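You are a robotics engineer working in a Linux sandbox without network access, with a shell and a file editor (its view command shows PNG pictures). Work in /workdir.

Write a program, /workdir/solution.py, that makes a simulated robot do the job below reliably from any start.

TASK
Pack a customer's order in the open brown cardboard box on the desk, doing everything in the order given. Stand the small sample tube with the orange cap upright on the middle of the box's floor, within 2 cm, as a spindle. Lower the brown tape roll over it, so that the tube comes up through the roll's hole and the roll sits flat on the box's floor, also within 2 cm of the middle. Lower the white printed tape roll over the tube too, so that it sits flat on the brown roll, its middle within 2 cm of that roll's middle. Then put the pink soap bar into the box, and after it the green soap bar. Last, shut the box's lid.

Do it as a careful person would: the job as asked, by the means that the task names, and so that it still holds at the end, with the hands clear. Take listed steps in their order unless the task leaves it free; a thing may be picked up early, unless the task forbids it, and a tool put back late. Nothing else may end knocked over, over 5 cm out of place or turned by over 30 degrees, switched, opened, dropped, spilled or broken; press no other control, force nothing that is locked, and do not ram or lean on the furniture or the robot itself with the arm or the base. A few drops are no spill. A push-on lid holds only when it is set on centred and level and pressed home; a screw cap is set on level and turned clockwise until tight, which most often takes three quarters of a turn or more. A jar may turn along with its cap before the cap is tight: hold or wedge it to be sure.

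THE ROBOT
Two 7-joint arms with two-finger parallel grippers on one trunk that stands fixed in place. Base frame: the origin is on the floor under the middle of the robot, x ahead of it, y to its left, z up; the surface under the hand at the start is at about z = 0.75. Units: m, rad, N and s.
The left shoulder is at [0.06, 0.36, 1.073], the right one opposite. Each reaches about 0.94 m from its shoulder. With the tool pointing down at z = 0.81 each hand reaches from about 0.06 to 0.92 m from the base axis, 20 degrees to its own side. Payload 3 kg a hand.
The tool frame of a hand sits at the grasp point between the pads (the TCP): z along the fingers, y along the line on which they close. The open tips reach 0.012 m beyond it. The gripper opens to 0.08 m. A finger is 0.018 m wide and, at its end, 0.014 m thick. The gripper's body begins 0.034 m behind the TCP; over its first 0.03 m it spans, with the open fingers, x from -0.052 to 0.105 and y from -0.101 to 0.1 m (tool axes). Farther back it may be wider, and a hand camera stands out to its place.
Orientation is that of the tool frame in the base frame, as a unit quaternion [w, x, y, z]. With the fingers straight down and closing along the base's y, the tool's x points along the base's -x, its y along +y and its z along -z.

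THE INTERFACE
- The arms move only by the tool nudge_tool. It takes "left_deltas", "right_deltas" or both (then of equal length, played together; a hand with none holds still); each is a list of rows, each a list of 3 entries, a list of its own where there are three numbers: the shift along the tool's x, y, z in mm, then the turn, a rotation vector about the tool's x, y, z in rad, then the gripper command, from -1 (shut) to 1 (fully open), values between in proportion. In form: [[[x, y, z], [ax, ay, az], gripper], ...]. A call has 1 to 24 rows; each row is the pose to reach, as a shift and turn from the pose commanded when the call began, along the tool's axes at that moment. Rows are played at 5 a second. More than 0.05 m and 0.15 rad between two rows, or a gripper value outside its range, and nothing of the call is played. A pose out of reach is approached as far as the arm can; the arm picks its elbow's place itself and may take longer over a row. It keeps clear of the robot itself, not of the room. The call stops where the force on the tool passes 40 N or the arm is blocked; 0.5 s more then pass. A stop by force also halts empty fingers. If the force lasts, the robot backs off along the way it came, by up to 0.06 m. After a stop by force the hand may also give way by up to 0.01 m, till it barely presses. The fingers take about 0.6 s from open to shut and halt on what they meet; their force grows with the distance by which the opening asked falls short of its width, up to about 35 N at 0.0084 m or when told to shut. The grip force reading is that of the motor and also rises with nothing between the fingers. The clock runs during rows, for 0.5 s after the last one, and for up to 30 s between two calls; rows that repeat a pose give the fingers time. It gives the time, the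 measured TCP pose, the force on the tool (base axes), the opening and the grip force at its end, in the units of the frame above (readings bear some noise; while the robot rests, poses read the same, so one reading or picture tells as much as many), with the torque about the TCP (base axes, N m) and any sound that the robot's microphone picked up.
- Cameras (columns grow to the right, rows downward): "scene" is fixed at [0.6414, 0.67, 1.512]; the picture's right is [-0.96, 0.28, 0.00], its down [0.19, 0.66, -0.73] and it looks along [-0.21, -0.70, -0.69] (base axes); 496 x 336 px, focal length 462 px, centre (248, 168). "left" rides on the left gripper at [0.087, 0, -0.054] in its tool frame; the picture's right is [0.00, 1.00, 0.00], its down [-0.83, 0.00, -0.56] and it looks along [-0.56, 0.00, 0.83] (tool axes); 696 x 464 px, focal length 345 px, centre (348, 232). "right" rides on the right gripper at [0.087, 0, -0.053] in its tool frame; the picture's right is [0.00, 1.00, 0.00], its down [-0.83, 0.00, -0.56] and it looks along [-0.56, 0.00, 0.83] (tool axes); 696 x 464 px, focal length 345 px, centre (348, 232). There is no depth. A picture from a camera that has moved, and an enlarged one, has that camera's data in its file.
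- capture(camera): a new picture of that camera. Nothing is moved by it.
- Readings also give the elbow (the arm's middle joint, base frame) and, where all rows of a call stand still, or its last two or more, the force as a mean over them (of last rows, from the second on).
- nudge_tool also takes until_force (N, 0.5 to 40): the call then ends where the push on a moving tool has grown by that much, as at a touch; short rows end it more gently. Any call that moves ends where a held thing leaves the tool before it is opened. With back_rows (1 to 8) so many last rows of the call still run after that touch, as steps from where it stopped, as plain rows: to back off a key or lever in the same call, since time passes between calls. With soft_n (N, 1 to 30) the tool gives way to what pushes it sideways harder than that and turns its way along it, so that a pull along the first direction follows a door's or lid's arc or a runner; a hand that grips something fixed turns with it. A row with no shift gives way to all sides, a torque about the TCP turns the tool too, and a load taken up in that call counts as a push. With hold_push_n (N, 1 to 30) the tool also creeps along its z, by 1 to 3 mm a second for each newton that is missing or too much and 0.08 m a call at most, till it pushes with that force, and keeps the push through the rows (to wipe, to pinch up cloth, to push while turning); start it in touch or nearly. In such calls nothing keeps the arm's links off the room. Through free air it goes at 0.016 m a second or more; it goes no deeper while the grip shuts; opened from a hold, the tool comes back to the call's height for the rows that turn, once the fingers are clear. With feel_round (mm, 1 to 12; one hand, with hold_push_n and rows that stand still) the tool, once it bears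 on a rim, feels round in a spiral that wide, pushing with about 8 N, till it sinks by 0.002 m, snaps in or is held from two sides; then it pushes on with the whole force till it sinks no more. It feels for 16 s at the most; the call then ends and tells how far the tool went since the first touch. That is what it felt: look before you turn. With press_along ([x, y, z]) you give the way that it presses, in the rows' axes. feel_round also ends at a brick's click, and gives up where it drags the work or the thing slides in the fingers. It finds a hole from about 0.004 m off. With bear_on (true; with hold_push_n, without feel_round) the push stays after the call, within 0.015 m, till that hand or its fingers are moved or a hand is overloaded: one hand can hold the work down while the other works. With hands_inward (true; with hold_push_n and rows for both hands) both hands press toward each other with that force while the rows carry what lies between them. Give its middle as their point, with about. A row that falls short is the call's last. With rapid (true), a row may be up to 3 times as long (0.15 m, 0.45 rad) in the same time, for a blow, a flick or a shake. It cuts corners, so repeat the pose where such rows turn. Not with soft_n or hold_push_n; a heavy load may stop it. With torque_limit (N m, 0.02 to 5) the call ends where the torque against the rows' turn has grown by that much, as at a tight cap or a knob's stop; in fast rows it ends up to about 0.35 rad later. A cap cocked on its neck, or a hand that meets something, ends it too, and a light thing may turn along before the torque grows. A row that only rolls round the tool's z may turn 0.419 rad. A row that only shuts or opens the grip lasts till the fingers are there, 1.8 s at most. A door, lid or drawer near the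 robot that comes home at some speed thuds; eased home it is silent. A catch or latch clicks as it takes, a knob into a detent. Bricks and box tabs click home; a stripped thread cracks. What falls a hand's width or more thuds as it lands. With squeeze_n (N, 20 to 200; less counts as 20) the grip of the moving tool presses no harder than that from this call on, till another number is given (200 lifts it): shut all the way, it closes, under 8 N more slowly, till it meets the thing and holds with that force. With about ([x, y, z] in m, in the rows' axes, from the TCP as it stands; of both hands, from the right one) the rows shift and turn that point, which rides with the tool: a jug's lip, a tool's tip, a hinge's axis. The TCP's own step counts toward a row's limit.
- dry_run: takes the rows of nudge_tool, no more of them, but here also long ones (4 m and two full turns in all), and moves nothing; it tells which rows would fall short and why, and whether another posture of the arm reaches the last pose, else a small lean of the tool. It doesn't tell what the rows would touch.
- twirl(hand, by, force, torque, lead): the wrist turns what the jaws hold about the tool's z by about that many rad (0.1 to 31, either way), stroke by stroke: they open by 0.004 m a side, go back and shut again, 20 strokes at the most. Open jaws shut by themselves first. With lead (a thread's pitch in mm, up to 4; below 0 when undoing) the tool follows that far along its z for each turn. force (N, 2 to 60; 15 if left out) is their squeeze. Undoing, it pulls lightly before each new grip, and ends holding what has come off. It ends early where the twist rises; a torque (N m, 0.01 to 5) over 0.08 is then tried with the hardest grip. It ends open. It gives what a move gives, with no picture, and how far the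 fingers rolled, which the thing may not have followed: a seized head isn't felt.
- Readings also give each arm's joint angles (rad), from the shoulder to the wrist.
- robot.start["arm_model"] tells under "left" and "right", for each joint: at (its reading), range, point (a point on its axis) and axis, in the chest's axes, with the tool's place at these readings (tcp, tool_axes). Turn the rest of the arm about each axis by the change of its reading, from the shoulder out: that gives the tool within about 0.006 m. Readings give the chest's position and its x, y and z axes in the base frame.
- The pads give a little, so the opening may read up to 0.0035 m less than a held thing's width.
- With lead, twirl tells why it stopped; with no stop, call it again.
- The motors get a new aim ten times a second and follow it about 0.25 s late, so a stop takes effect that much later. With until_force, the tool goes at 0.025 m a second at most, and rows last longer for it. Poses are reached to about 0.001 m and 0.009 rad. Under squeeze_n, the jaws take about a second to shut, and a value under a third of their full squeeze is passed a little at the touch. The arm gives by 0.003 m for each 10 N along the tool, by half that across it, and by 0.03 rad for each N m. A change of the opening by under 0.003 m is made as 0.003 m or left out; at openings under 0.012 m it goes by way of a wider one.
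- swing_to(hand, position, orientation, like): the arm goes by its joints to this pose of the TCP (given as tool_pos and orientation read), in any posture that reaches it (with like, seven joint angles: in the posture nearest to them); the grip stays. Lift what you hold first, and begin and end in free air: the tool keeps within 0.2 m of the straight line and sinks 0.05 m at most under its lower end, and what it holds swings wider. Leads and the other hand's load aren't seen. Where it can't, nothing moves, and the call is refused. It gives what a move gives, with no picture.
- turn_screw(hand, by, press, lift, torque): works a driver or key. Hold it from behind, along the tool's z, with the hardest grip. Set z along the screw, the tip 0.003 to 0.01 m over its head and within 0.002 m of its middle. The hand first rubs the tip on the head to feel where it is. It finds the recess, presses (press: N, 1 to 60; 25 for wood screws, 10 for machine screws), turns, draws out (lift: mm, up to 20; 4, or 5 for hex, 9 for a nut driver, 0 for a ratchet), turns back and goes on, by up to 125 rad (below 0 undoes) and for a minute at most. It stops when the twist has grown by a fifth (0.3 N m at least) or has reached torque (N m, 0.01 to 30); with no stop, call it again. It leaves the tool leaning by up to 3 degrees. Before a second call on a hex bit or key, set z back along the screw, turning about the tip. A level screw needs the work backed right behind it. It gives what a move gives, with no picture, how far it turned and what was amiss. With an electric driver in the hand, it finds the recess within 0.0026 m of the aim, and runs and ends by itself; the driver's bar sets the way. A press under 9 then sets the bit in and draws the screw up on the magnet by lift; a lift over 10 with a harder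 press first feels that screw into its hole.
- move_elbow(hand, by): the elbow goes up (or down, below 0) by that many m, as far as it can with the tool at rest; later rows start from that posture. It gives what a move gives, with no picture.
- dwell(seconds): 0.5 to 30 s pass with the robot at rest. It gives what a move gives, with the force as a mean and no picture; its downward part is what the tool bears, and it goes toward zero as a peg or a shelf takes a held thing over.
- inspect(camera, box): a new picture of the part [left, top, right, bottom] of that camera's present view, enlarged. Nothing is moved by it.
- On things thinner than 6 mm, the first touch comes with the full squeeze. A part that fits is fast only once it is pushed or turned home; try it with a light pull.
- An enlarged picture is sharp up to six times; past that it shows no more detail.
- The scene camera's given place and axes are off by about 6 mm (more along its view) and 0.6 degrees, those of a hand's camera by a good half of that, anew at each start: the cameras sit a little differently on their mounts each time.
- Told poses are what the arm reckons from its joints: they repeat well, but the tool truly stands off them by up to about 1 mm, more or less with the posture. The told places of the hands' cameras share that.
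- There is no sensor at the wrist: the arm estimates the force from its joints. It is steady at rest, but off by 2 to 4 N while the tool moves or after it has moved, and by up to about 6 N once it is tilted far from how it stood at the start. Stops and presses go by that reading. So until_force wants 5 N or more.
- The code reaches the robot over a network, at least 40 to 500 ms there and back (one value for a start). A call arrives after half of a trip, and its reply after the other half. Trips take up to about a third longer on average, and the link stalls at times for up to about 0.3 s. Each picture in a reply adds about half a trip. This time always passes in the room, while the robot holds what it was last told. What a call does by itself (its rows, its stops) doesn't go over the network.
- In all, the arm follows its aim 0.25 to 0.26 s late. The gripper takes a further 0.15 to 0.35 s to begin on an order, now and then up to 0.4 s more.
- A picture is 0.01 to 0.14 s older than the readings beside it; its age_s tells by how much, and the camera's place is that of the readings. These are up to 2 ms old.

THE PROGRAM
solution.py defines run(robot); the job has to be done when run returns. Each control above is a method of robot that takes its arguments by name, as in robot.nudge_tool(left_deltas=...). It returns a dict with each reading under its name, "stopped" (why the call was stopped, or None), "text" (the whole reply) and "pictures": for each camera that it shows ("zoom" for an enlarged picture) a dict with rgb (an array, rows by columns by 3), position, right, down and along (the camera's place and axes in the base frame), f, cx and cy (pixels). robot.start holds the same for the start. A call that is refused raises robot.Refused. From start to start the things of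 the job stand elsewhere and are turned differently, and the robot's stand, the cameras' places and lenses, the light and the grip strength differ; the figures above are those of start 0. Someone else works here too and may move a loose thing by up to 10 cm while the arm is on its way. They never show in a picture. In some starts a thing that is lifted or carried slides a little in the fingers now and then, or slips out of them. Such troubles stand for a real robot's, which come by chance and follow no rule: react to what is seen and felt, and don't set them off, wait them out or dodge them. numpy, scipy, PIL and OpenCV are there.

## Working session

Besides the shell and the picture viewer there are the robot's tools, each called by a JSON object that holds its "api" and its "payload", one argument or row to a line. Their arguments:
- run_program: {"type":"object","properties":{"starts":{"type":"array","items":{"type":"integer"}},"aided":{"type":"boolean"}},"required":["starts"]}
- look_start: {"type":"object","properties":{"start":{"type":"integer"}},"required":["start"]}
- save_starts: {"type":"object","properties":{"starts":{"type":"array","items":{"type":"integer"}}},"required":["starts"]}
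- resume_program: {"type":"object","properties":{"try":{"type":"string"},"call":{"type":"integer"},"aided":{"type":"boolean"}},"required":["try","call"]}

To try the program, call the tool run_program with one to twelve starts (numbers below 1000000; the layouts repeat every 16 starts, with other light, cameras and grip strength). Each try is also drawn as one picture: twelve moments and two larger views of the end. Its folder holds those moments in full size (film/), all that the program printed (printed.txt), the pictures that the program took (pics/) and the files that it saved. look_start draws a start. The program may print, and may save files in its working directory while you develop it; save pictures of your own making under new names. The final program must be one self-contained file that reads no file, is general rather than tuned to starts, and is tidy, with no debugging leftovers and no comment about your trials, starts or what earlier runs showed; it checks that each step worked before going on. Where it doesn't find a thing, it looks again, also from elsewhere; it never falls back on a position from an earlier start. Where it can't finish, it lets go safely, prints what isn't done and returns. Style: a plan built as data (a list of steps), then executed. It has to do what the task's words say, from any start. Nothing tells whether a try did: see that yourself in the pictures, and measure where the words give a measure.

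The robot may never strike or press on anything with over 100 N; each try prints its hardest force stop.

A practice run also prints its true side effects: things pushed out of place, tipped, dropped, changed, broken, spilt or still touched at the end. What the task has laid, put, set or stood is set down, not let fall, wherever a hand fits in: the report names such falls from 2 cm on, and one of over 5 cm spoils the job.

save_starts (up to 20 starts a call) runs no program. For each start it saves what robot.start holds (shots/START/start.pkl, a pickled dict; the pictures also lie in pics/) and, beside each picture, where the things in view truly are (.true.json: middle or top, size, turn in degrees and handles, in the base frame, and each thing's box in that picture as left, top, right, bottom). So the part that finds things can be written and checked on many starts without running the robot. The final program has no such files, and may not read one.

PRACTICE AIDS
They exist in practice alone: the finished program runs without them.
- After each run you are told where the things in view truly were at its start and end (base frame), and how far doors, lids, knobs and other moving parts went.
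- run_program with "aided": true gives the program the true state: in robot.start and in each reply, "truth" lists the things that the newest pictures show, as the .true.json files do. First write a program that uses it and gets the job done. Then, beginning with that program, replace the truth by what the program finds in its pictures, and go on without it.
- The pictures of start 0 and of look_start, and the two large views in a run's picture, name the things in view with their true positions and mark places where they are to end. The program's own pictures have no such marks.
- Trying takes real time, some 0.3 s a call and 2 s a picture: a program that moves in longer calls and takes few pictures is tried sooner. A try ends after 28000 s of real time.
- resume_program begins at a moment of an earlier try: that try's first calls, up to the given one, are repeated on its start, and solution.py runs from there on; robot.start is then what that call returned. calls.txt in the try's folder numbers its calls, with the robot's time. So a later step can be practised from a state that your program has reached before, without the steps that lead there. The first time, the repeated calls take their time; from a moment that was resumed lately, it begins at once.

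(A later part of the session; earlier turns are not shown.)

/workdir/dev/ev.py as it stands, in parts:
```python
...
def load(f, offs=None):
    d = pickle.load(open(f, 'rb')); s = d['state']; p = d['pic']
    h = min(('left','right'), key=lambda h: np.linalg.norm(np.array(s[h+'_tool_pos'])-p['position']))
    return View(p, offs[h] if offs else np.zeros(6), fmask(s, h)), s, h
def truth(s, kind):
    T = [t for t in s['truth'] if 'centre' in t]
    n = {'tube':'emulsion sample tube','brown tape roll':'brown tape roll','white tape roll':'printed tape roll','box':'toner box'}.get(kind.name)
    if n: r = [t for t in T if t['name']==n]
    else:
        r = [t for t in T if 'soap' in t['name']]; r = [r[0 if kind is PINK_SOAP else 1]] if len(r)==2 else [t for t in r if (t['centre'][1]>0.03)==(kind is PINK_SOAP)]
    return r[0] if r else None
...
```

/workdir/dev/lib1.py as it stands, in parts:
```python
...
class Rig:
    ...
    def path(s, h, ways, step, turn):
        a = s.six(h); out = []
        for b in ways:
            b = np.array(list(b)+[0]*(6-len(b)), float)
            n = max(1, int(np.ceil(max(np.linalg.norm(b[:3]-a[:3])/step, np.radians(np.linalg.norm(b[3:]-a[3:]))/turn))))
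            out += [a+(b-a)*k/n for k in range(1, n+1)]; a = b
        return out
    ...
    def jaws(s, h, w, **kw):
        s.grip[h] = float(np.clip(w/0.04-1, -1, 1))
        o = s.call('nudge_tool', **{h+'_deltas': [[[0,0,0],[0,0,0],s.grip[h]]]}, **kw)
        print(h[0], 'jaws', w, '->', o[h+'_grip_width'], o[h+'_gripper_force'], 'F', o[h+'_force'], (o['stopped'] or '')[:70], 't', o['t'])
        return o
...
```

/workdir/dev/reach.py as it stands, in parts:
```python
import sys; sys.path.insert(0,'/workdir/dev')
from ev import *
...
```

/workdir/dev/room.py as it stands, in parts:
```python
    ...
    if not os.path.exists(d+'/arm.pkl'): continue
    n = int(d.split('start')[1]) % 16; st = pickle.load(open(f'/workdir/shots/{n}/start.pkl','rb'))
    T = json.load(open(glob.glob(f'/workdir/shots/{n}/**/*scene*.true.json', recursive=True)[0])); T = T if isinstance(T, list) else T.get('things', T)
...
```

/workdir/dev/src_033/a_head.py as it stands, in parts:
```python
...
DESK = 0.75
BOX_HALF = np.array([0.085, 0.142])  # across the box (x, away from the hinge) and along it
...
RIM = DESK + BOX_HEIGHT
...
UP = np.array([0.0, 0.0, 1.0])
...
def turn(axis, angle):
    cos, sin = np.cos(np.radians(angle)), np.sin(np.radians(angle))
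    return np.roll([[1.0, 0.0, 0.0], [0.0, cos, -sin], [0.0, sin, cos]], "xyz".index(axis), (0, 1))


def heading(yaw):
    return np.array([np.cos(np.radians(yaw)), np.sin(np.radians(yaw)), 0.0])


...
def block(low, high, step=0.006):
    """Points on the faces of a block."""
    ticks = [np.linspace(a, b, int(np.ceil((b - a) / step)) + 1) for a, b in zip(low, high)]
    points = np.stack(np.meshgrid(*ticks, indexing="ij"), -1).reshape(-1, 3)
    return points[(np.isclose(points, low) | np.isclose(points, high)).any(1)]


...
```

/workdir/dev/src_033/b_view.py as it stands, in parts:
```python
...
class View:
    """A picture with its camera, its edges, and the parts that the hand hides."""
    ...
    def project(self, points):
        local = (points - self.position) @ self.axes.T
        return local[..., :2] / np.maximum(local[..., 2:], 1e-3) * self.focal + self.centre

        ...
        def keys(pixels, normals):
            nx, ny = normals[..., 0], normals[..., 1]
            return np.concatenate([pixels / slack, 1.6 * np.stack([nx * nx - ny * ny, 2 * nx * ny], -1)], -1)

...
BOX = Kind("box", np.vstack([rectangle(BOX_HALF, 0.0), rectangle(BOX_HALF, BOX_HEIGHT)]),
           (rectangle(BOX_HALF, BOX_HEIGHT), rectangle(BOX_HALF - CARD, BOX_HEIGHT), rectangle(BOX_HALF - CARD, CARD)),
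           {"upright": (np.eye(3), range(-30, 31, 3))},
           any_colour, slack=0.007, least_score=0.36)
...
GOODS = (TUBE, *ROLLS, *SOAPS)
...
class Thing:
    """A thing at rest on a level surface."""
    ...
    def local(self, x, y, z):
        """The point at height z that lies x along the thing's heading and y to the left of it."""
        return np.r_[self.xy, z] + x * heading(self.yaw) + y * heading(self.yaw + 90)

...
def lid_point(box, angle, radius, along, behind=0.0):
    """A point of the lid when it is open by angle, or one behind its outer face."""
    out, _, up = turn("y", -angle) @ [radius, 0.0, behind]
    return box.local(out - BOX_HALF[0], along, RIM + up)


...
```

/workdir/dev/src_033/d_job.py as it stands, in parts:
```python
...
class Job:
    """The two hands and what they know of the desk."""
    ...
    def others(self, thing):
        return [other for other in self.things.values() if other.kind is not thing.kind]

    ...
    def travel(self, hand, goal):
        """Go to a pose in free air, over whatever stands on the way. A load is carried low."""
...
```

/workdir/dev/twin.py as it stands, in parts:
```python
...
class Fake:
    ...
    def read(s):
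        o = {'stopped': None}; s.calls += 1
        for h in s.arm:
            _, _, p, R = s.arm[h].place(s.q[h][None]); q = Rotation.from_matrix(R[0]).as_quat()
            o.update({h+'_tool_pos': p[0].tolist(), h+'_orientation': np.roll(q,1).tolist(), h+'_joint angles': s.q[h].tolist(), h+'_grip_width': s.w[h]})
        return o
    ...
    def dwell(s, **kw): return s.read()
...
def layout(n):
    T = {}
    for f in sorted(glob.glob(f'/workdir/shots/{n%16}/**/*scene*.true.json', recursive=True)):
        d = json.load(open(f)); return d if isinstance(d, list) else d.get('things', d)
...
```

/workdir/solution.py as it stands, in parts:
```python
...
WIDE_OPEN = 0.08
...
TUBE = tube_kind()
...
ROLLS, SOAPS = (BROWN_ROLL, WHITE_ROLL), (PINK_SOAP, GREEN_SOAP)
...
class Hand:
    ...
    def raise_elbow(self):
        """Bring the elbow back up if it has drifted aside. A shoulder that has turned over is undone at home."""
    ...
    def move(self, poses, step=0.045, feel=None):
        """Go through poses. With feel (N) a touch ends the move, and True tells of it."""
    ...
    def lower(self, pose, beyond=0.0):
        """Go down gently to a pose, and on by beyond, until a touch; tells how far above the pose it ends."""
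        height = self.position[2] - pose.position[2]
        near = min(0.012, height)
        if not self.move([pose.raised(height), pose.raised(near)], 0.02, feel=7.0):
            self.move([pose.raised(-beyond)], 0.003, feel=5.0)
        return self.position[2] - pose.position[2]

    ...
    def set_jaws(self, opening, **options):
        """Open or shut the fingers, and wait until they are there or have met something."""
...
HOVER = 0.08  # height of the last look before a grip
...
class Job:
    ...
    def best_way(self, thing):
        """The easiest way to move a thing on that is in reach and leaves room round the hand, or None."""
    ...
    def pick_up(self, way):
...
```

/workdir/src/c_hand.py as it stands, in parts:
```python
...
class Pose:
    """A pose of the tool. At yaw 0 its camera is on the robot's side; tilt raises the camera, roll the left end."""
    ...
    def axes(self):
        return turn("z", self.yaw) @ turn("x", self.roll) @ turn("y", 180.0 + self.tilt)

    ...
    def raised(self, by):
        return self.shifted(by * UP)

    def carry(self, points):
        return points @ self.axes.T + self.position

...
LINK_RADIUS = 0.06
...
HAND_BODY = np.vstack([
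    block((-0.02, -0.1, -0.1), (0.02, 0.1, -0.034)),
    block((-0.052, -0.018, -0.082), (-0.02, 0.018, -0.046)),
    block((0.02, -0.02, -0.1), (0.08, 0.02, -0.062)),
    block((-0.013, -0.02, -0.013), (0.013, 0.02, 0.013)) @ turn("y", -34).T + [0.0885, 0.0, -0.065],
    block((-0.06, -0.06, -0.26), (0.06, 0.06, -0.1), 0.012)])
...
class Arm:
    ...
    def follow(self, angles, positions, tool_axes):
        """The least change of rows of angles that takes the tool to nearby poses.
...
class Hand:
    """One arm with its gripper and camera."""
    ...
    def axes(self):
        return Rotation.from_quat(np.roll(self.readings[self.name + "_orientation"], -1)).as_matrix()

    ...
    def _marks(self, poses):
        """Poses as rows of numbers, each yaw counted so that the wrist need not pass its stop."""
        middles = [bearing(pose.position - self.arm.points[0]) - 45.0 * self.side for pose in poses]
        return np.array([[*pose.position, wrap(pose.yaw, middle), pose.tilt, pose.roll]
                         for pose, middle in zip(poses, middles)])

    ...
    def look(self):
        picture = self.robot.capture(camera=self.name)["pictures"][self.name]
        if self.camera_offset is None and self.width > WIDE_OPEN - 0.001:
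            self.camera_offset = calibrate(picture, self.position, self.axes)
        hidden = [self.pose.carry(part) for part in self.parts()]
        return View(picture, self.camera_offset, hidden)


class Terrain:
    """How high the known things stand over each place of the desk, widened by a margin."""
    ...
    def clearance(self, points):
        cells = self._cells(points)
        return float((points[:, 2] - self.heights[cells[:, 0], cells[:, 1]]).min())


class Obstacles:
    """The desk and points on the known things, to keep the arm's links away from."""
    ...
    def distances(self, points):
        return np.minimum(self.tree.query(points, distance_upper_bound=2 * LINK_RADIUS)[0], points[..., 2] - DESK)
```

View /workdir/runs/035_start3/pics/000_scene.png

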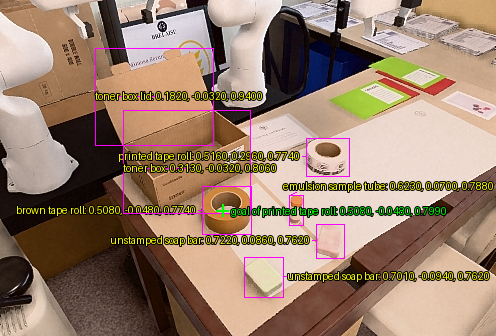

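```bash
cd /workdir && cat > dev/ortho.py <<'EOF'
import sys; sys.path.insert(0,'/workdir/dev')
from ev import *
ims=[]
for n in (0,3,4):
    s=pickle.load(open(f'/workdir/shots/{n}/start.pkl','rb')); v=View(s['pictures']['scene'])
    X,Y=np.meshgrid(np.arange(1.0,-0.1,-0.002),np.arange(0.7,-0.45,-0.002),indexing='ij'); px=v.project(np.stack([X,Y,X*0+DESK],-1)).astype(np.float32)
    im=cv2.remap(v.told['rgb'][...,::-1],px[...,0],px[...,1],cv2.INTER_LINEAR)
    for g in np.arange(-0.4,1.0,0.1):
        cv2.line(im,(0,int((1-g)/.002)),(999,int((1-g)/.002)),(255,0,0),1); cv2.putText(im,'%.1f'%g,(0,int((1-g)/.002)),0,0.4,(0,0,255))
        cv2.line(im,(int((.7-g)/.002),0),(int((.7-g)/.002),999),(255,0,0),1); cv2.putText(im,'%.1f'%g,(int((.7-g)/.002),12),0,0.4,(0,0,255))
    ims.append(im)
cv2.imwrite('/tmp/o.png',np.hstack(ims))
EOF
python3 dev/ortho.py
```

```text
(no output)
```

View /tmp/o.png

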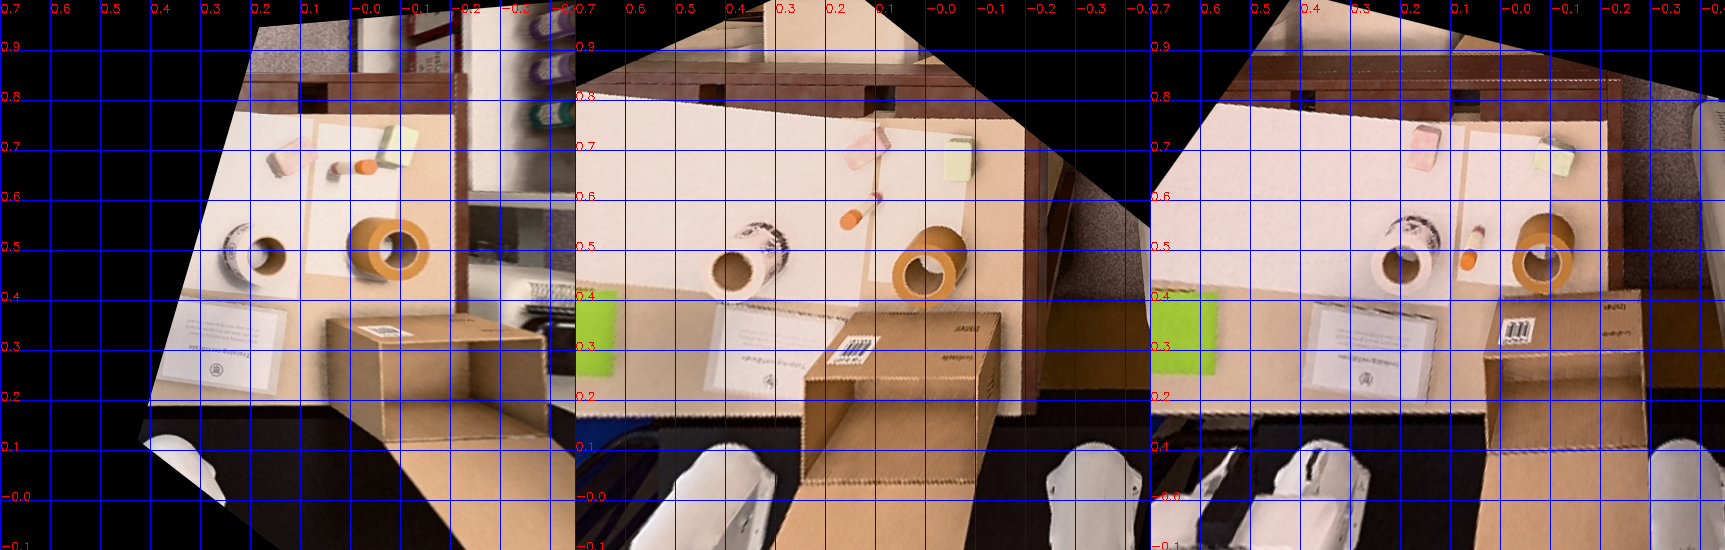

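```bash
cd /workdir && cat > dev/pour0.py <<'EOF'
import sys; args=sys.argv[1:]; sys.argv=sys.argv[:1]
exec(open('/workdir/dev/twin.py').read())
def setup(n):
    r=Fake(n); st={'truth':layout(n)}; W=r.world={}; r.lid=True
    for k in (BOX,*GOODS[1:]):
        t=truth(st,k); W[k]=Thing(k,next(iter(k.rests)),np.array(t['centre'][:2]),t['yaw']-(90 if k is BOX else 0),DESK,0.9)
    job=r.job=Job(r); job.spots={k:W[k].xy for k in GOODS[1:]}; job.things=dict(W); Hand.look=lambda s: None
    for h in job.hands: job.travel(h,h.home)
    return job
def of(position,axes):
    yaw,roll,tilt=Rotation.from_matrix(axes@turn('y',180.0)).as_euler('ZXY',degrees=True); return Pose(position,yaw,tilt,roll)
def path(job,terrain,grip,side,spot,dyaw,TH=125,alpha=45):
    box=job.box; C=box.local(BOX_HALF[0],side*BOX_HALF[1],RIM); axis=heading(box.yaw+side*alpha+90)
    shell=np.vstack([block((-.085,-.142,0),(.085,.142,.113),0.03)@box.axes.T+box.position,[lid_point(box,120,r,a) for r in (0.06,0.12,0.19) for a in np.linspace(-.142,.142,8)]])
    pts=np.vstack([shell,grip.carry(HAND_BODY[::5])]); poses=[]; shells=[]; hs=[]
    for s in np.linspace(0,1,19):
        m=min(1,s/0.65); R=turn('z',dyaw*m)@Rotation.from_rotvec(axis*np.radians(TH*s)).as_matrix(); P=C+m*(np.r_[spot,RIM]-C)
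        P=P+UP*(0.012-terrain.clearance((pts-C)@R.T+P)); hs.append(P[2]-DESK)
        poses.append(of(R@(grip.position-C)+P,R@grip.axes)); shells.append((shell-C)@R.T+P)
    return poses,shells,hs
def judge(job,hand,tours,shells):
    marks=np.stack([hand._marks([hand.pose,*t]) for t in tours],1); q=np.tile(hand.joints,(len(tours),1)); n=len(tours)
    W=dict(miss=np.zeros(n),nim=np.ones(n),spare=np.ones(n)*9,room=np.ones(n),boxroom=np.ones(n),j3=np.zeros(n),jump=np.abs(np.diff(marks[2:,:,3],axis=0)).max(0)); O=Obstacles(job.others(job.box))
    for i,(a,b) in enumerate(zip(marks,marks[1:])):
        cnt=int(np.ceil(np.abs((b-a)[W['jump']<60]/[.04,.04,.04,12,8,8]).max()+1e-6))
        for m in np.linspace(a,b,cnt+1)[1:]:
            ax=Rotation.from_euler('ZXY',m[:,[3,5,4]]+[0,0,180],degrees=True).as_matrix(); q,miss,nim,links=hand.arm.follow(q,m[:,:3],ax)
            W['miss']=np.maximum(W['miss'],miss); W['nim']=np.minimum(W['nim'],nim); W['j3']=np.maximum(W['j3'],abs(q[:,2]))
            W['spare']=np.minimum(W['spare'],np.minimum(q-hand.arm.limits[:,0],hand.arm.limits[:,1]-q).min(1)); W['room']=np.minimum(W['room'],O.distances(links).min(0)-LINK_RADIUS)
        if i>=2:
            S=np.array([s[i-2] for s in shells]); W['boxroom']=np.minimum(W['boxroom'],np.linalg.norm(links.transpose(1,0,2)[:,:,None]-S[:,None],axis=-1).min((1,2))-LINK_RADIUS)
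    return W
if args:
  for n in map(int,args):
    job=setup(n); box=job.box; terrain=Terrain(job.others(box),0.015,DESK); tight=Terrain([box],0.004,0); res=[]
    for hand in job.hands:
        tours=[];sh=[];keys=[]
        for side,wall,gy,t0,r0 in product((1,-1),('end','front'),(0,180),(-10,0,20),(-20,0,20)):
            if wall=='end': grip=Pose(box.local(0.0,-side*0.14,RIM-0.004),box.yaw+gy,t0,0)
            else: grip=Pose(box.local(0.083,-side*0.1,RIM-0.004),box.yaw+90+gy,t0,0)
            if r0 or tight.clearance(grip.carry(HAND_BODY))<0.003: continue
            for spot,dyaw in product(((0.33,0.18),(0.33,0.3),(0.36,0.42),(0.5,0.45)),range(-150,151,30)):
                p,s,hs=path(job,terrain,grip,side,spot,dyaw); tours.append([grip.raised(0.08),grip,*p]); sh.append(s); keys.append((hand.name,side,wall,gy,t0,spot,dyaw,round(hs[-4]*1000),round(hs[-1]*1000),round(min(x[:,0].min() for x in s),2)))
        W=judge(job,hand,tours,sh)
        strain=np.max([W['miss']/0.01,(0.06-W['nim'])/0.04,(0.35-W['spare'])/0.3,(0.05-W['room'])/0.045,(W['j3']-0.6)/0.8,(0.05-W['boxroom'])/0.045,W['jump']/60],0)
        res+=[(strain[i],keys[i],{k:round(float(v[i]),3) for k,v in W.items()}) for i in range(len(keys))]
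    res.sort(key=lambda r:r[0]); print('layout',n,box.xy,sum(r[0]<1 for r in res),len(res))
    for r in res[:28]: print('  %.2f'%r[0],*r[1],list(r[2].values()))
EOF
time python3 dev/pour0.py 0
```

```text
layout 0 [ 0.29 -0.1 ] 50 1936
  0.18 left 1 front 180 20 (0.5, 0.45) 120 12 21 0.1 [0.002, 0.066, 0.497, 0.115, 0.042, 0.392, 10.045]
  0.26 left 1 front 180 20 (0.36, 0.42) 120 12 21 0.01 [0.002, 0.05, 0.34, 0.116, 0.04, 0.403, 10.045]
  0.46 left 1 front 180 20 (0.33, 0.3) 90 12 21 0.03 [0.002, 0.052, 0.347, 0.116, 0.029, 0.472, 7.481]
  0.48 left 1 front 180 0 (0.36, 0.42) 120 12 66 0.01 [0.001, 0.042, 0.236, 0.099, 0.028, 0.524, 10.045]
  0.50 right -1 front 0 20 (0.33, 0.18) -60 12 69 0.09 [0.002, 0.05, 0.452, 0.152, 0.084, 1.003, 6.9]
  0.52 left 1 end 0 20 (0.5, 0.45) -120 12 36 0.09 [0.003, 0.039, 0.279, 0.093, 0.027, 0.886, 10.045]
  0.52 left 1 front 180 20 (0.33, 0.18) 60 12 21 0.08 [0.002, 0.065, 0.497, 0.113, 0.026, 0.594, 6.9]
  0.54 left -1 end 0 20 (0.33, 0.18) 60 12 36 0.06 [0.001, 0.038, 0.274, 0.096, 0.054, 0.444, 6.9]
  0.54 right -1 front 0 0 (0.33, 0.18) -60 26 109 0.09 [0.002, 0.038, 0.347, 0.146, 0.05, 0.641, 6.9]
  0.54 right -1 front 0 0 (0.33, 0.3) -30 12 82 0.1 [0.002, 0.038, 0.311, 0.042, 0.03, 1.035, 6.9]
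  0.56 left 1 front 180 0 (0.5, 0.45) 120 12 66 0.1 [0.001, 0.058, 0.428, 0.103, 0.025, 0.462, 10.045]
  0.56 right -1 front 0 0 (0.33, 0.3) -60 12 101 0.09 [0.003, 0.038, 0.347, 0.137, 0.086, 0.949, 6.9]
  0.58 left 1 front 180 20 (0.33, 0.18) 90 12 21 0.03 [0.002, 0.037, 0.177, 0.112, 0.061, 0.544, 7.481]
  0.59 left 1 front 180 0 (0.33, 0.3) 90 12 66 0.03 [0.001, 0.043, 0.238, 0.103, 0.023, 0.639, 7.481]
  0.62 left -1 end 0 20 (0.5, 0.45) 120 12 36 0.09 [0.002, 0.038, 0.164, 0.094, 0.059, 0.554, 10.045]
  0.66 left 1 front 180 20 (0.5, 0.45) 150 12 21 0.1 [0.002, 0.033, 0.153, 0.109, 0.084, 0.392, 12.61]
  0.68 left 1 front 180 -10 (0.36, 0.42) 120 12 87 0.01 [0.002, 0.033, 0.189, 0.09, 0.028, 0.735, 10.045]
  0.69 right 1 front 0 20 (0.33, 0.18) -90 48 121 0.03 [0.002, 0.032, 0.305, 0.079, 0.111, 0.303, 13.797]
  0.71 right 1 front 0 20 (0.33, 0.18) -60 75 151 0.07 [0.003, 0.032, 0.305, 0.018, 0.069, 0.317, 11.233]
  0.71 left 1 front 180 -10 (0.33, 0.3) 90 12 87 0.03 [0.002, 0.032, 0.193, 0.094, 0.021, 0.881, 7.481]
  0.73 right -1 front 0 20 (0.33, 0.18) -90 12 21 0.03 [0.005, 0.031, 0.134, 0.115, 0.084, 0.804, 7.481]
  0.73 right -1 end 180 20 (0.33, 0.3) -150 12 12 -0.02 [0.003, 0.031, 0.317, 0.155, 0.023, 0.441, 18.925]
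  0.73 right -1 end 180 20 (0.36, 0.42) -150 12 12 0.01 [0.007, 0.031, 0.218, 0.121, 0.062, 0.671, 18.925]
  0.75 left 1 front 180 0 (0.33, 0.18) 60 12 66 0.08 [0.001, 0.048, 0.428, 0.102, 0.016, 0.791, 6.9]
  0.81 left -1 front 180 0 (0.33, 0.18) 90 12 80 0.03 [0.001, 0.029, 0.106, 0.106, 0.023, 0.501, 13.797]
  0.83 left 1 front 180 0 (0.33, 0.18) 90 12 66 0.03 [0.001, 0.027, 0.101, 0.088, 0.057, 0.785, 7.481]
  0.83 right -1 front 0 -10 (0.33, 0.18) -60 29 103 0.09 [0.002, 0.027, 0.286, 0.114, 0.024, 0.357, 6.9]
  0.83 right -1 front 0 -10 (0.33, 0.3) -60 12 113 0.09 [0.002, 0.027, 0.204, 0.124, 0.049, 0.516, 6.9]
real	0m30.296s
user	0m28.174s
sys	0m2.165s
```

```bash
cd /workdir && cat > dev/pour1.py <<'EOF'

# ================================================================ development: drop the tube into the box, tip it out
_N = {"tube": "emulsion sample tube", "brown tape roll": "brown tape roll", "white tape roll": "printed tape roll", "box": "toner box"}
def of(position,axes):
    yaw,roll,tilt=Rotation.from_matrix(axes@turn('y',180.0)).as_euler('ZXY',degrees=True); return Pose(position,yaw,tilt,roll)
def path(job,terrain,grip,side,spot,dyaw,TH=130,alpha=45):
    box=job.box; C=box.local(BOX_HALF[0],side*BOX_HALF[1],RIM); axis=heading(box.yaw+side*alpha+90)
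    shell=np.vstack([block((-.085,-.142,0),(.085,.142,.113),0.03)@box.axes.T+box.position,[lid_point(box,120,r,a) for r in (0.06,0.12,0.19) for a in np.linspace(-.142,.142,8)]])
    pts=np.vstack([shell,grip.carry(HAND_BODY[::5])]); poses=[]
    for s in np.linspace(0,1,27):
        m=min(1,s/0.55); R=turn('z',dyaw*m)@Rotation.from_rotvec(axis*np.radians(TH*s)).as_matrix(); P=C+m*(np.r_[spot,RIM]-C)
        P=P+UP*(0.015-terrain.clearance((pts-C)@R.T+P))
        poses.append(of(R@(grip.position-C)+P,R@grip.axes))
    return poses
def run(robot):
    job = Job(robot); rng = np.random.default_rng(int(robot.start["pictures"]["scene"]["rgb"].sum()))
    T = [t for t in robot.start["truth"] if "centre" in t]
    soaps = [t for t in T if "soap" in t["name"]]
    for k in (BOX, *GOODS):
        t = next((t for t in T if t["name"] == _N.get(k.name)), None) if k not in SOAPS else (soaps.pop() if soaps else None)
        if t: job.things[k] = Thing(k, next(iter(k.rests)), np.array(t["centre"][:2]), t["yaw"] - (90 if k is BOX else 0), DESK, 0.9)
    box = job.box
    def state(cam):
        T = {t["name"]: t for c in (cam, "scene") for t in robot.capture(camera=c)["truth"] if "centre" in t}
        t, b, l = T.get(_N["tube"]), T.get("toner box"), T.get("toner box lid")
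        return t and (t["centre"], t["yaw"], t["tilt"]), b and (b["centre"], b["tilt"]), l and l["now"]
    way = job.best_way(job.things[TUBE]); hand = way.hand; hand.opening = way.jaws.approach
    job.travel(hand, way.grip.raised(HOVER)); job.things.pop(TUBE); job.pick_up(way)
    job.travel(hand, Pose(box.local(0.01, rng.uniform(-0.05, 0.05), RIM + 0.085), box.yaw + rng.uniform(-30, 30), rng.choice([-10, 40]), rng.uniform(-25, 25)))
    hand.way = None; hand.set_jaws(WIDE_OPEN); robot.dwell(seconds=2); print("dropped", state(hand.name))
    hand = job.hands[1]; grip = Pose(box.local(0.083, -0.1, RIM - 0.006), box.yaw + 270, 20.0)
    hand.opening = 0.03; job.travel(hand, grip.raised(0.08)); hand.raise_elbow(); print(hand.lower(grip)); hand.set_jaws(0.0, squeeze_n=200.0); print("w", hand.width)
    poses = path(job, Terrain(job.others(box), 0.015, DESK), grip, 1, (0.33, 0.2), 65)
    try:
        i = 0
        for j in (1, 5, 9, 13, 17, 19, 21, 23, 25, 27):
            hand.move(poses[i:j], 0.02); i = j; print(5 * (j - 1), hand.readings["left_force"], *state(hand.name))
    except Trouble as trouble: print(trouble)
    hand.move(poses[:i][::-1], 0.02); print(hand.lower(grip)); hand.set_jaws(0.03); hand.move([grip.raised(0.08)]); print(*state(hand.name))
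EOF
cat src/*.py dev/pour1.py > solution.py
```

```text
(no output)
```

{"api": "run_program", "payload": {
  "starts": [0,3],
  "aided": true
}}

```text
start 0: the program ran to its end; ended at 73 s after 57 calls; force stops 0; side effects: test tube tipped; test tube was dropped, not set down; picture: runs/036_start0/film.png
truly, at the start (base frame, m): emulsion sample tube middle [0.667, 0.027, 0.788], turned 167.0 degrees; toner box top [0.288, -0.098, 0.754], turned 92.0 degrees; brown tape roll middle [0.513, -0.053, 0.774], turned -69.0 degrees; printed tape roll middle [0.502, 0.195, 0.774], turned 122.0 degrees; unstamped soap bar middle [0.69, 0.119, 0.762], turned 119.0 degrees; toner box middle [0.288, -0.098, 0.806], turned 92.0 degrees; unstamped soap bar middle [0.71, -0.086, 0.762], turned 162.0 degrees; toner box lid middle [0.157, -0.102, 0.94], turned to 120.0 degrees (shut 0.0, open 130.0)
truly, at the end (base frame, m): toner box top [0.288, -0.096, 0.754], turned 92.0 degrees; brown tape roll middle [0.513, -0.053, 0.774], turned -69.0 degrees; printed tape roll middle [0.502, 0.195, 0.774], turned 122.0 degrees; unstamped soap bar middle [0.69, 0.119, 0.762], turned 119.0 degrees; toner box middle [0.288, -0.096, 0.806], turned 92.0 degrees; unstamped soap bar middle [0.71, -0.086, 0.762], turned 162.0 degrees; toner box lid middle [0.165, -0.1, 0.945], turned to 113.9 degrees (shut 0.0, open 130.0); wrapping paper offcut middle [0.6, -0.012, 0.75], its own corners [[0.741, -0.111, 0.75], [0.757, 0.058, 0.75], [0.459, 0.087, 0.75], [0.443, -0.082, 0.75]], 100% lying open
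truly, parts that move: toner box lid turns from 0 (shut) to 130 (open) degrees: 120 at the start, 95 to 120.1 on the way, 113.9 at the end
dropped (([0.278, -0.147, 0.768], 112.0, 89), ([0.288, -0.098, 0.806], 0), 120.0)
-0.00029999999999996696
w 0.004
0 [1.8, 0.2, -2.9] ([0.278, -0.146, 0.782], 111.0, 89) ([0.289, -0.098, 0.82], 1) 120.0
20 [1.6, -0.8, -2.6] ([0.27, 0.017, 0.808], 107.0, 75) ([0.323, -0.082, 0.873], 20) 120.1
40 [0.8, 1.6, 0.0] ([0.306, 0.035, 0.812], 129.0, 62) ([0.369, -0.029, 0.91], 40) 120.1
60 [0.1, 1.8, -0.8] ([0.342, 0.071, 0.809], 153.0, 51) ([0.403, 0.057, 0.931], 60) 120.1
80 [-1.6, 0.4, -0.8] ([0.354, 0.098, 0.808], 174.0, 45) ([0.399, 0.136, 0.931], 80) 120.0
90 [-2.3, 2.3, -1.6] ([0.35, 0.105, 0.806], -178.0, 44) ([0.389, 0.162, 0.925], 90) 120.0
100 [-0.4, 2.2, -2.5] ([0.349, 0.112, 0.822], -168.0, 45) ([0.379, 0.188, 0.932], 100) 119.9
110 [3.7, 0.6, -0.9] ([0.351, 0.117, 0.841], -159.0, 40) ([0.381, 0.205, 0.942], 102) 110.4
120 [6.6, 1.0, 1.2] ([0.353, 0.133, 0.839], -155.0, 35) ([0.383, 0.223, 0.938], 99) 102.7
130 [5.0, 1.8, 1.4] ([0.359, 0.148, 0.852], -152.0, 35) ([0.382, 0.239, 0.953], 97) 95.0
0.007299999999999973
([0.327, 0.03, 0.768], 93.0, 89) ([0.288, -0.096, 0.806], 0) 113.9

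start 3: the program ran to its end; ended at 83 s after 57 calls; force stops 0; side effects: test tube tipped; test tube was dropped, not set down; picture: runs/036_start3/film.png
truly, at the start (base frame, m): emulsion sample tube middle [0.623, 0.07, 0.788], turned -80.0 degrees; brown tape roll middle [0.508, -0.048, 0.774], turned 173.0 degrees; printed tape roll middle [0.516, 0.296, 0.774], turned -20.0 degrees; unstamped soap bar middle [0.722, 0.086, 0.762], turned 122.0 degrees; toner box middle [0.313, -0.032, 0.806], turned 90.0 degrees; unstamped soap bar middle [0.701, -0.094, 0.762], turned 179.0 degrees; toner box lid middle [0.182, -0.032, 0.94], turned to 120.0 degrees (shut 0.0, open 130.0)
truly, at the end (base frame, m): toner box top [0.311, -0.031, 0.754], turned 90.0 degrees; brown tape roll middle [0.508, -0.048, 0.774], turned 173.0 degrees; printed tape roll middle [0.516, 0.296, 0.774], turned -20.0 degrees; unstamped soap bar middle [0.722, 0.086, 0.762], turned 122.0 degrees; toner box middle [0.311, -0.031, 0.806], turned 90.0 degrees; unstamped soap bar middle [0.701, -0.094, 0.762], turned 179.0 degrees; toner box lid middle [0.187, -0.031, 0.944], turned to 114.9 degrees (shut 0.0, open 130.0); wrapping paper offcut middle [0.6, -0.012, 0.75], its own corners [[0.741, -0.111, 0.75], [0.757, 0.058, 0.75], [0.459, 0.087, 0.75], [0.443, -0.082, 0.75]], 100% lying open; certificate holder middle [0.317, 0.257, 0.752], turned 81.0 degrees
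truly, parts that move: toner box lid turns from 0 (shut) to 130 (open) degrees: 120 at the start, 95.8 to 120.1 on the way, 114.9 at the end; top desk pedestal drawer slides from 0 (shut) to 425 (open) mm: 0 at the start, 0 to 0 on the way, 0 at the end
dropped (([0.298, -0.053, 0.768], -75.0, 89), ([0.313, -0.032, 0.806], 0), 120.0)
0.000500000000000056
w 0.0041
0 [-0.9, 0.1, -4.5] ([0.299, -0.051, 0.782], -75.0, 89) ([0.314, -0.031, 0.82], 0) 120.1
20 [-0.6, -1.0, -5.0] ([0.264, 0.06, 0.813], 134.0, 75) ([0.338, -0.034, 0.872], 19) 120.1
40 [0.2, -1.2, -4.5] ([0.299, 0.054, 0.819], -179.0, 62) ([0.375, -0.003, 0.909], 40) 120.1
60 [-0.6, -1.2, -2.2] ([0.341, 0.081, 0.809], -135.0, 51) ([0.401, 0.065, 0.931], 60) 120.1
80 [-0.6, -3.4, -1.0] ([0.349, 0.097, 0.808], -110.0, 45) ([0.396, 0.133, 0.932], 80) 120.1
90 [0.0, -2.9, 0.1] ([0.349, 0.103, 0.804], -106.0, 45) ([0.388, 0.159, 0.923], 90) 120.1
100 [-1.0, -4.6, -0.7] ([0.344, 0.111, 0.823], -103.0, 45) ([0.378, 0.185, 0.933], 100) 119.7
110 [3.1, -4.9, 1.3] ([0.347, 0.121, 0.831], -98.0, 40) ([0.38, 0.202, 0.937], 99) 111.0
120 [4.1, -4.8, 1.8] ([0.345, 0.155, 0.799], -95.0, 41) ([0.38, 0.219, 0.915], 88) 102.9
130 [3.8, -3.7, 1.5] ([0.351, 0.181, 0.799], -90.0, 44) ([0.381, 0.237, 0.92], 84) 95.8
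0.009800000000000031
([0.352, 0.092, 0.768], 92.0, 89) ([0.311, -0.031, 0.806], 0) 114.9
```

```bash
cd /workdir; ls runs/036_start3/pics | tr '\n' ' '; python3 -c "
from PIL import Image
import glob
b=sorted(glob.glob('runs/036_start3/pics/*_scene.png'))
ims=[Image.open(p) for p in b[3:12]]
W=Image.new('RGB',(496*3,336*3))
for i,im in enumerate(ims): W.paste(im,(496*(i%3),336*(i//3)))
W.save('/tmp/m.png')
"
```

```text
000_left.json 000_left.png 000_right.json 000_right.png 000_scene.json 000_scene.png 015_left.json 015_left.png 016_scene.json 016_scene.png 025_left.json 025_left.png 026_scene.json 026_scene.png 028_left.json 028_left.png 029_scene.json 029_scene.png 031_left.json 031_left.png 032_scene.json 032_scene.png 034_left.json 034_left.png 035_scene.json 035_scene.png 037_left.json 037_left.png 038_scene.json 038_scene.png 040_left.json 040_left.png 041_scene.json 041_scene.png 043_left.json 043_left.png 044_scene.json 044_scene.png 046_left.json 046_left.png 047_scene.json 047_scene.png 049_left.json 049_left.png 050_scene.json 050_scene.png 052_left.json 052_left.png 053_scene.json 053_scene.png 063_left.json 063_left.png 064_scene.json 064_scene.png 
```

View /tmp/m.png

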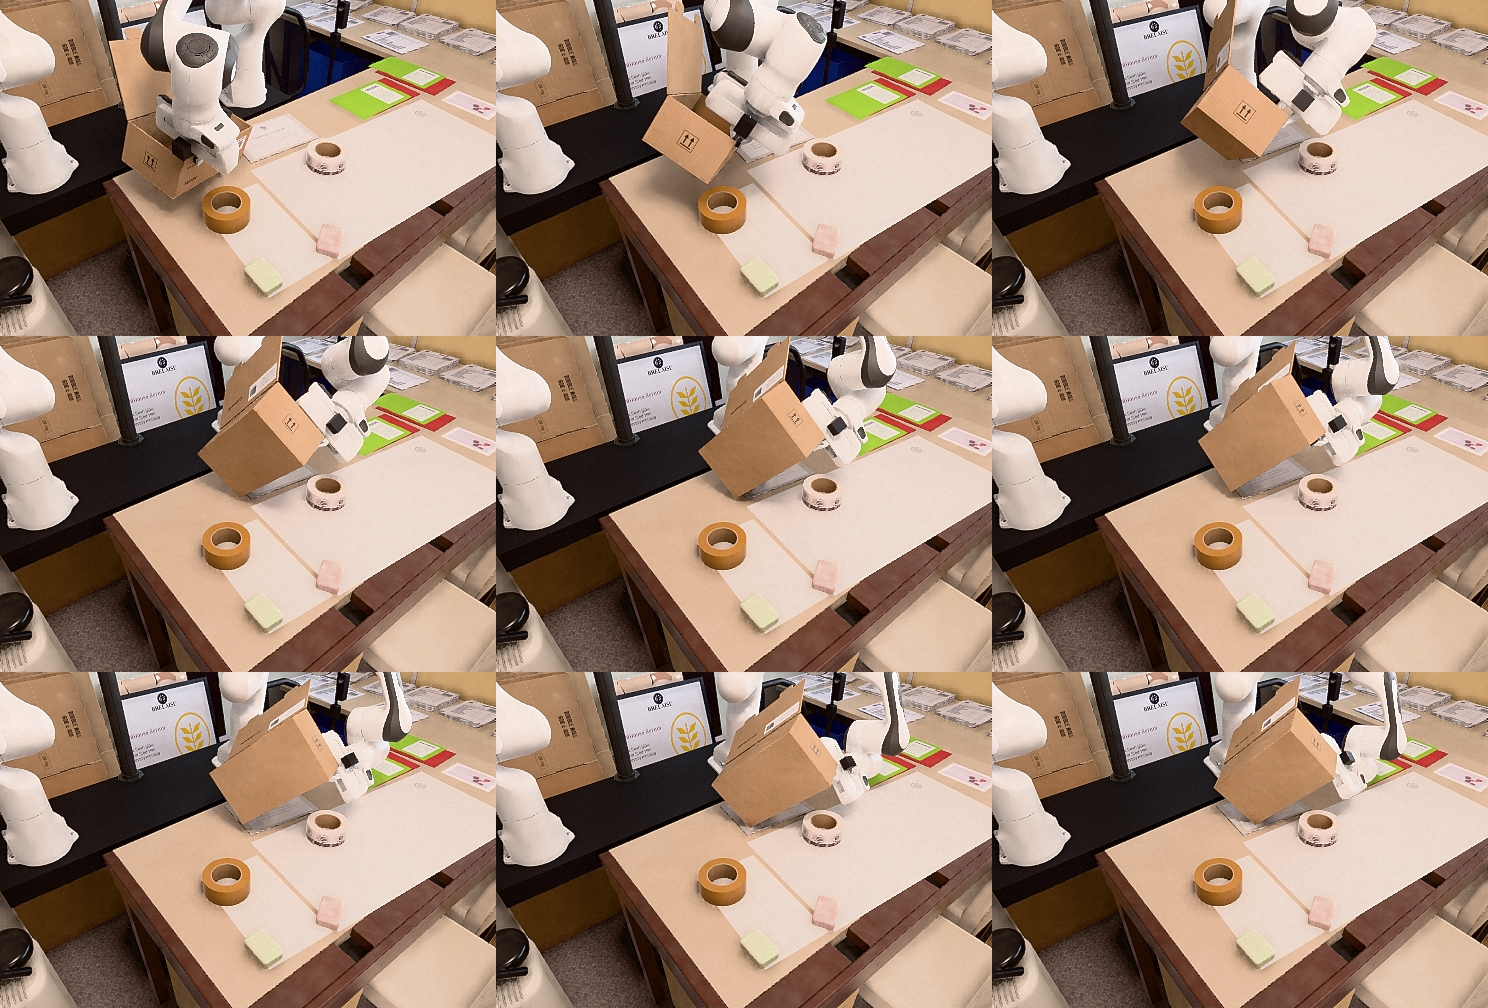

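```bash
cd /workdir && cp dev/solution_033.py solution.py && cat > dev/pour2.py <<'EOF'
import sys; A=sys.argv[1:]; sys.argv=sys.argv[:1]
exec(open('/workdir/dev/pour0.py').read())
import collections
tab=collections.defaultdict(list)
for n in map(int,A):
    job=setup(n); box=job.box; terrain=Terrain(job.others(box),0.015,DESK); tight=Terrain([box],0.004,0)
    for hand,side,wall,gy in ((job.hands[1],1,'front',180),(job.hands[1],-1,'end',0),(job.hands[1],1,'end',0),(job.hands[0],-1,'front',0)):
        tours=[];sh=[];keys=[]
        for t0 in (25,):
            grip=Pose(box.local(0.083,-side*0.1,RIM-0.004),box.yaw+90+gy,t0,0) if wall=='front' else Pose(box.local(0.0,-side*0.14,RIM-0.004),box.yaw+gy,t0,0)
            for spot,dyaw in product(((0.36,0.15),(0.4,0.2),(0.4,0.3),(0.42,0.42),(0.5,0.45),(0.58,0.45),(0.5,0.1),(0.6,0.1)),range(-135,136,15)):
                p,s,hs=path(job,terrain,grip,side,spot,dyaw,TH=128); tours.append([grip.raised(0.08),grip,*p]); sh.append(s)
                S=np.vstack(s); base=min(np.linalg.norm(S[:,:2]-[0.06,y],axis=1).min() for y in (0.36,-0.36))-0.09
                keys.append(((hand.name,side,wall,gy,t0,spot,dyaw),max(hs[-3:]),base,S[:,0].min()))
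        W=judge(job,hand,tours,sh)
        strain=np.max([W['miss']/0.01,(0.06-W['nim'])/0.04,(0.35-W['spare'])/0.3,(0.05-W['room'])/0.045,(W['j3']-0.6)/0.8,W['jump']/60],0)
        for i,k in enumerate(keys): tab[k[0]].append((strain[i],W['boxroom'][i],k[2],k[1],k[3]))
rows=[(np.max(v,0),np.min(v,0),np.mean(v,0),k) for k,v in tab.items()]
rows=[r for r in rows if r[2][0]<0.9 and r[1][1]>0.015 and r[1][2]>0.02]
for mx,mn,me,k in sorted(rows,key=lambda r:r[2][0]+10*r[2][3])[:30]: print(*k,'strain %.2f/%.2f boxroom %.3f base %.3f spout %.3f/%.3f minx %.2f'%(me[0],mx[0],mn[1],mn[2],me[3],mx[3],mn[4]))
EOF
time python3 dev/pour2.py 0 1 3 4 5 7 9 11
```

```text
left 1 front 180 25 (0.5, 0.45) 120 strain 0.43/0.76 boxroom 0.040 base 0.035 spout 0.022/0.022 minx 0.10
left 1 front 180 25 (0.58, 0.45) 120 strain 0.43/0.76 boxroom 0.049 base 0.035 spout 0.022/0.022 minx 0.10
left 1 front 180 25 (0.58, 0.45) 135 strain 0.43/0.76 boxroom 0.081 base 0.035 spout 0.022/0.022 minx 0.10
right -1 front 0 25 (0.5, 0.1) -60 strain 0.40/0.58 boxroom 0.039 base 0.035 spout 0.031/0.049 minx 0.10
left 1 front 180 25 (0.6, 0.1) 75 strain 0.52/1.16 boxroom 0.034 base 0.035 spout 0.022/0.022 minx 0.10
right -1 front 0 25 (0.5, 0.1) -75 strain 0.46/0.77 boxroom 0.078 base 0.035 spout 0.031/0.049 minx 0.10
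left 1 front 180 25 (0.5, 0.1) 105 strain 0.48/0.76 boxroom 0.084 base 0.035 spout 0.030/0.044 minx 0.10
right -1 front 0 25 (0.36, 0.15) -75 strain 0.49/0.85 boxroom 0.083 base 0.035 spout 0.029/0.033 minx 0.07
left 1 front 180 25 (0.5, 0.1) 90 strain 0.43/0.76 boxroom 0.076 base 0.035 spout 0.035/0.044 minx 0.10
right -1 front 0 25 (0.5, 0.1) -90 strain 0.50/0.91 boxroom 0.078 base 0.035 spout 0.029/0.049 minx 0.10
right -1 front 0 25 (0.6, 0.1) -75 strain 0.57/0.74 boxroom 0.065 base 0.035 spout 0.022/0.024 minx 0.10
left 1 front 180 25 (0.5, 0.1) 75 strain 0.44/0.76 boxroom 0.051 base 0.035 spout 0.036/0.044 minx 0.10
left -1 end 0 25 (0.5, 0.1) 105 strain 0.35/0.45 boxroom 0.110 base 0.034 spout 0.051/0.051 minx 0.09
left -1 end 0 25 (0.36, 0.15) 75 strain 0.37/0.45 boxroom 0.069 base 0.035 spout 0.051/0.051 minx 0.06
left -1 end 0 25 (0.58, 0.45) 135 strain 0.39/0.47 boxroom 0.083 base 0.035 spout 0.051/0.051 minx 0.09
right -1 front 0 25 (0.36, 0.15) -90 strain 0.68/0.98 boxroom 0.084 base 0.035 spout 0.022/0.022 minx 0.05
left -1 end 0 25 (0.5, 0.1) 90 strain 0.34/0.45 boxroom 0.093 base 0.035 spout 0.057/0.078 minx 0.10
right -1 front 0 25 (0.36, 0.15) -45 strain 0.44/0.62 boxroom 0.037 base 0.035 spout 0.049/0.063 minx 0.10
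left 1 front 180 25 (0.6, 0.1) 90 strain 0.65/1.49 boxroom 0.055 base 0.035 spout 0.029/0.034 minx 0.10
left -1 end 0 25 (0.4, 0.2) 75 strain 0.43/0.55 boxroom 0.050 base 0.035 spout 0.051/0.051 minx 0.08
right -1 front 0 25 (0.36, 0.15) -60 strain 0.49/0.77 boxroom 0.078 base 0.035 spout 0.045/0.070 minx 0.10
left -1 end 0 25 (0.6, 0.1) 120 strain 0.34/0.45 boxroom 0.115 base 0.035 spout 0.061/0.099 minx 0.10
left -1 end 0 25 (0.4, 0.2) 90 strain 0.44/0.53 boxroom 0.068 base 0.035 spout 0.051/0.051 minx 0.07
left -1 end 0 25 (0.6, 0.1) 105 strain 0.34/0.45 boxroom 0.111 base 0.035 spout 0.063/0.098 minx 0.10
left 1 front 180 25 (0.6, 0.1) 105 strain 0.65/1.25 boxroom 0.052 base 0.035 spout 0.035/0.052 minx 0.10
right -1 front 0 25 (0.6, 0.1) -90 strain 0.80/1.64 boxroom 0.084 base 0.035 spout 0.026/0.028 minx 0.10
left -1 end 0 25 (0.36, 0.15) 60 strain 0.46/0.62 boxroom 0.038 base 0.035 spout 0.061/0.099 minx 0.08
left 1 end 0 25 (0.58, 0.45) -135 strain 0.54/0.65 boxroom 0.026 base 0.025 spout 0.055/0.066 minx 0.10
right -1 front 0 25 (0.5, 0.1) -105 strain 0.83/1.79 boxroom 0.072 base 0.035 spout 0.027/0.049 minx 0.10
left -1 end 0 25 (0.5, 0.45) 120 strain 0.61/0.80 boxroom 0.047 base 0.035 spout 0.051/0.051 minx 0.09
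real	0m59.377s
user	0m56.117s
sys	0m3.214s
```

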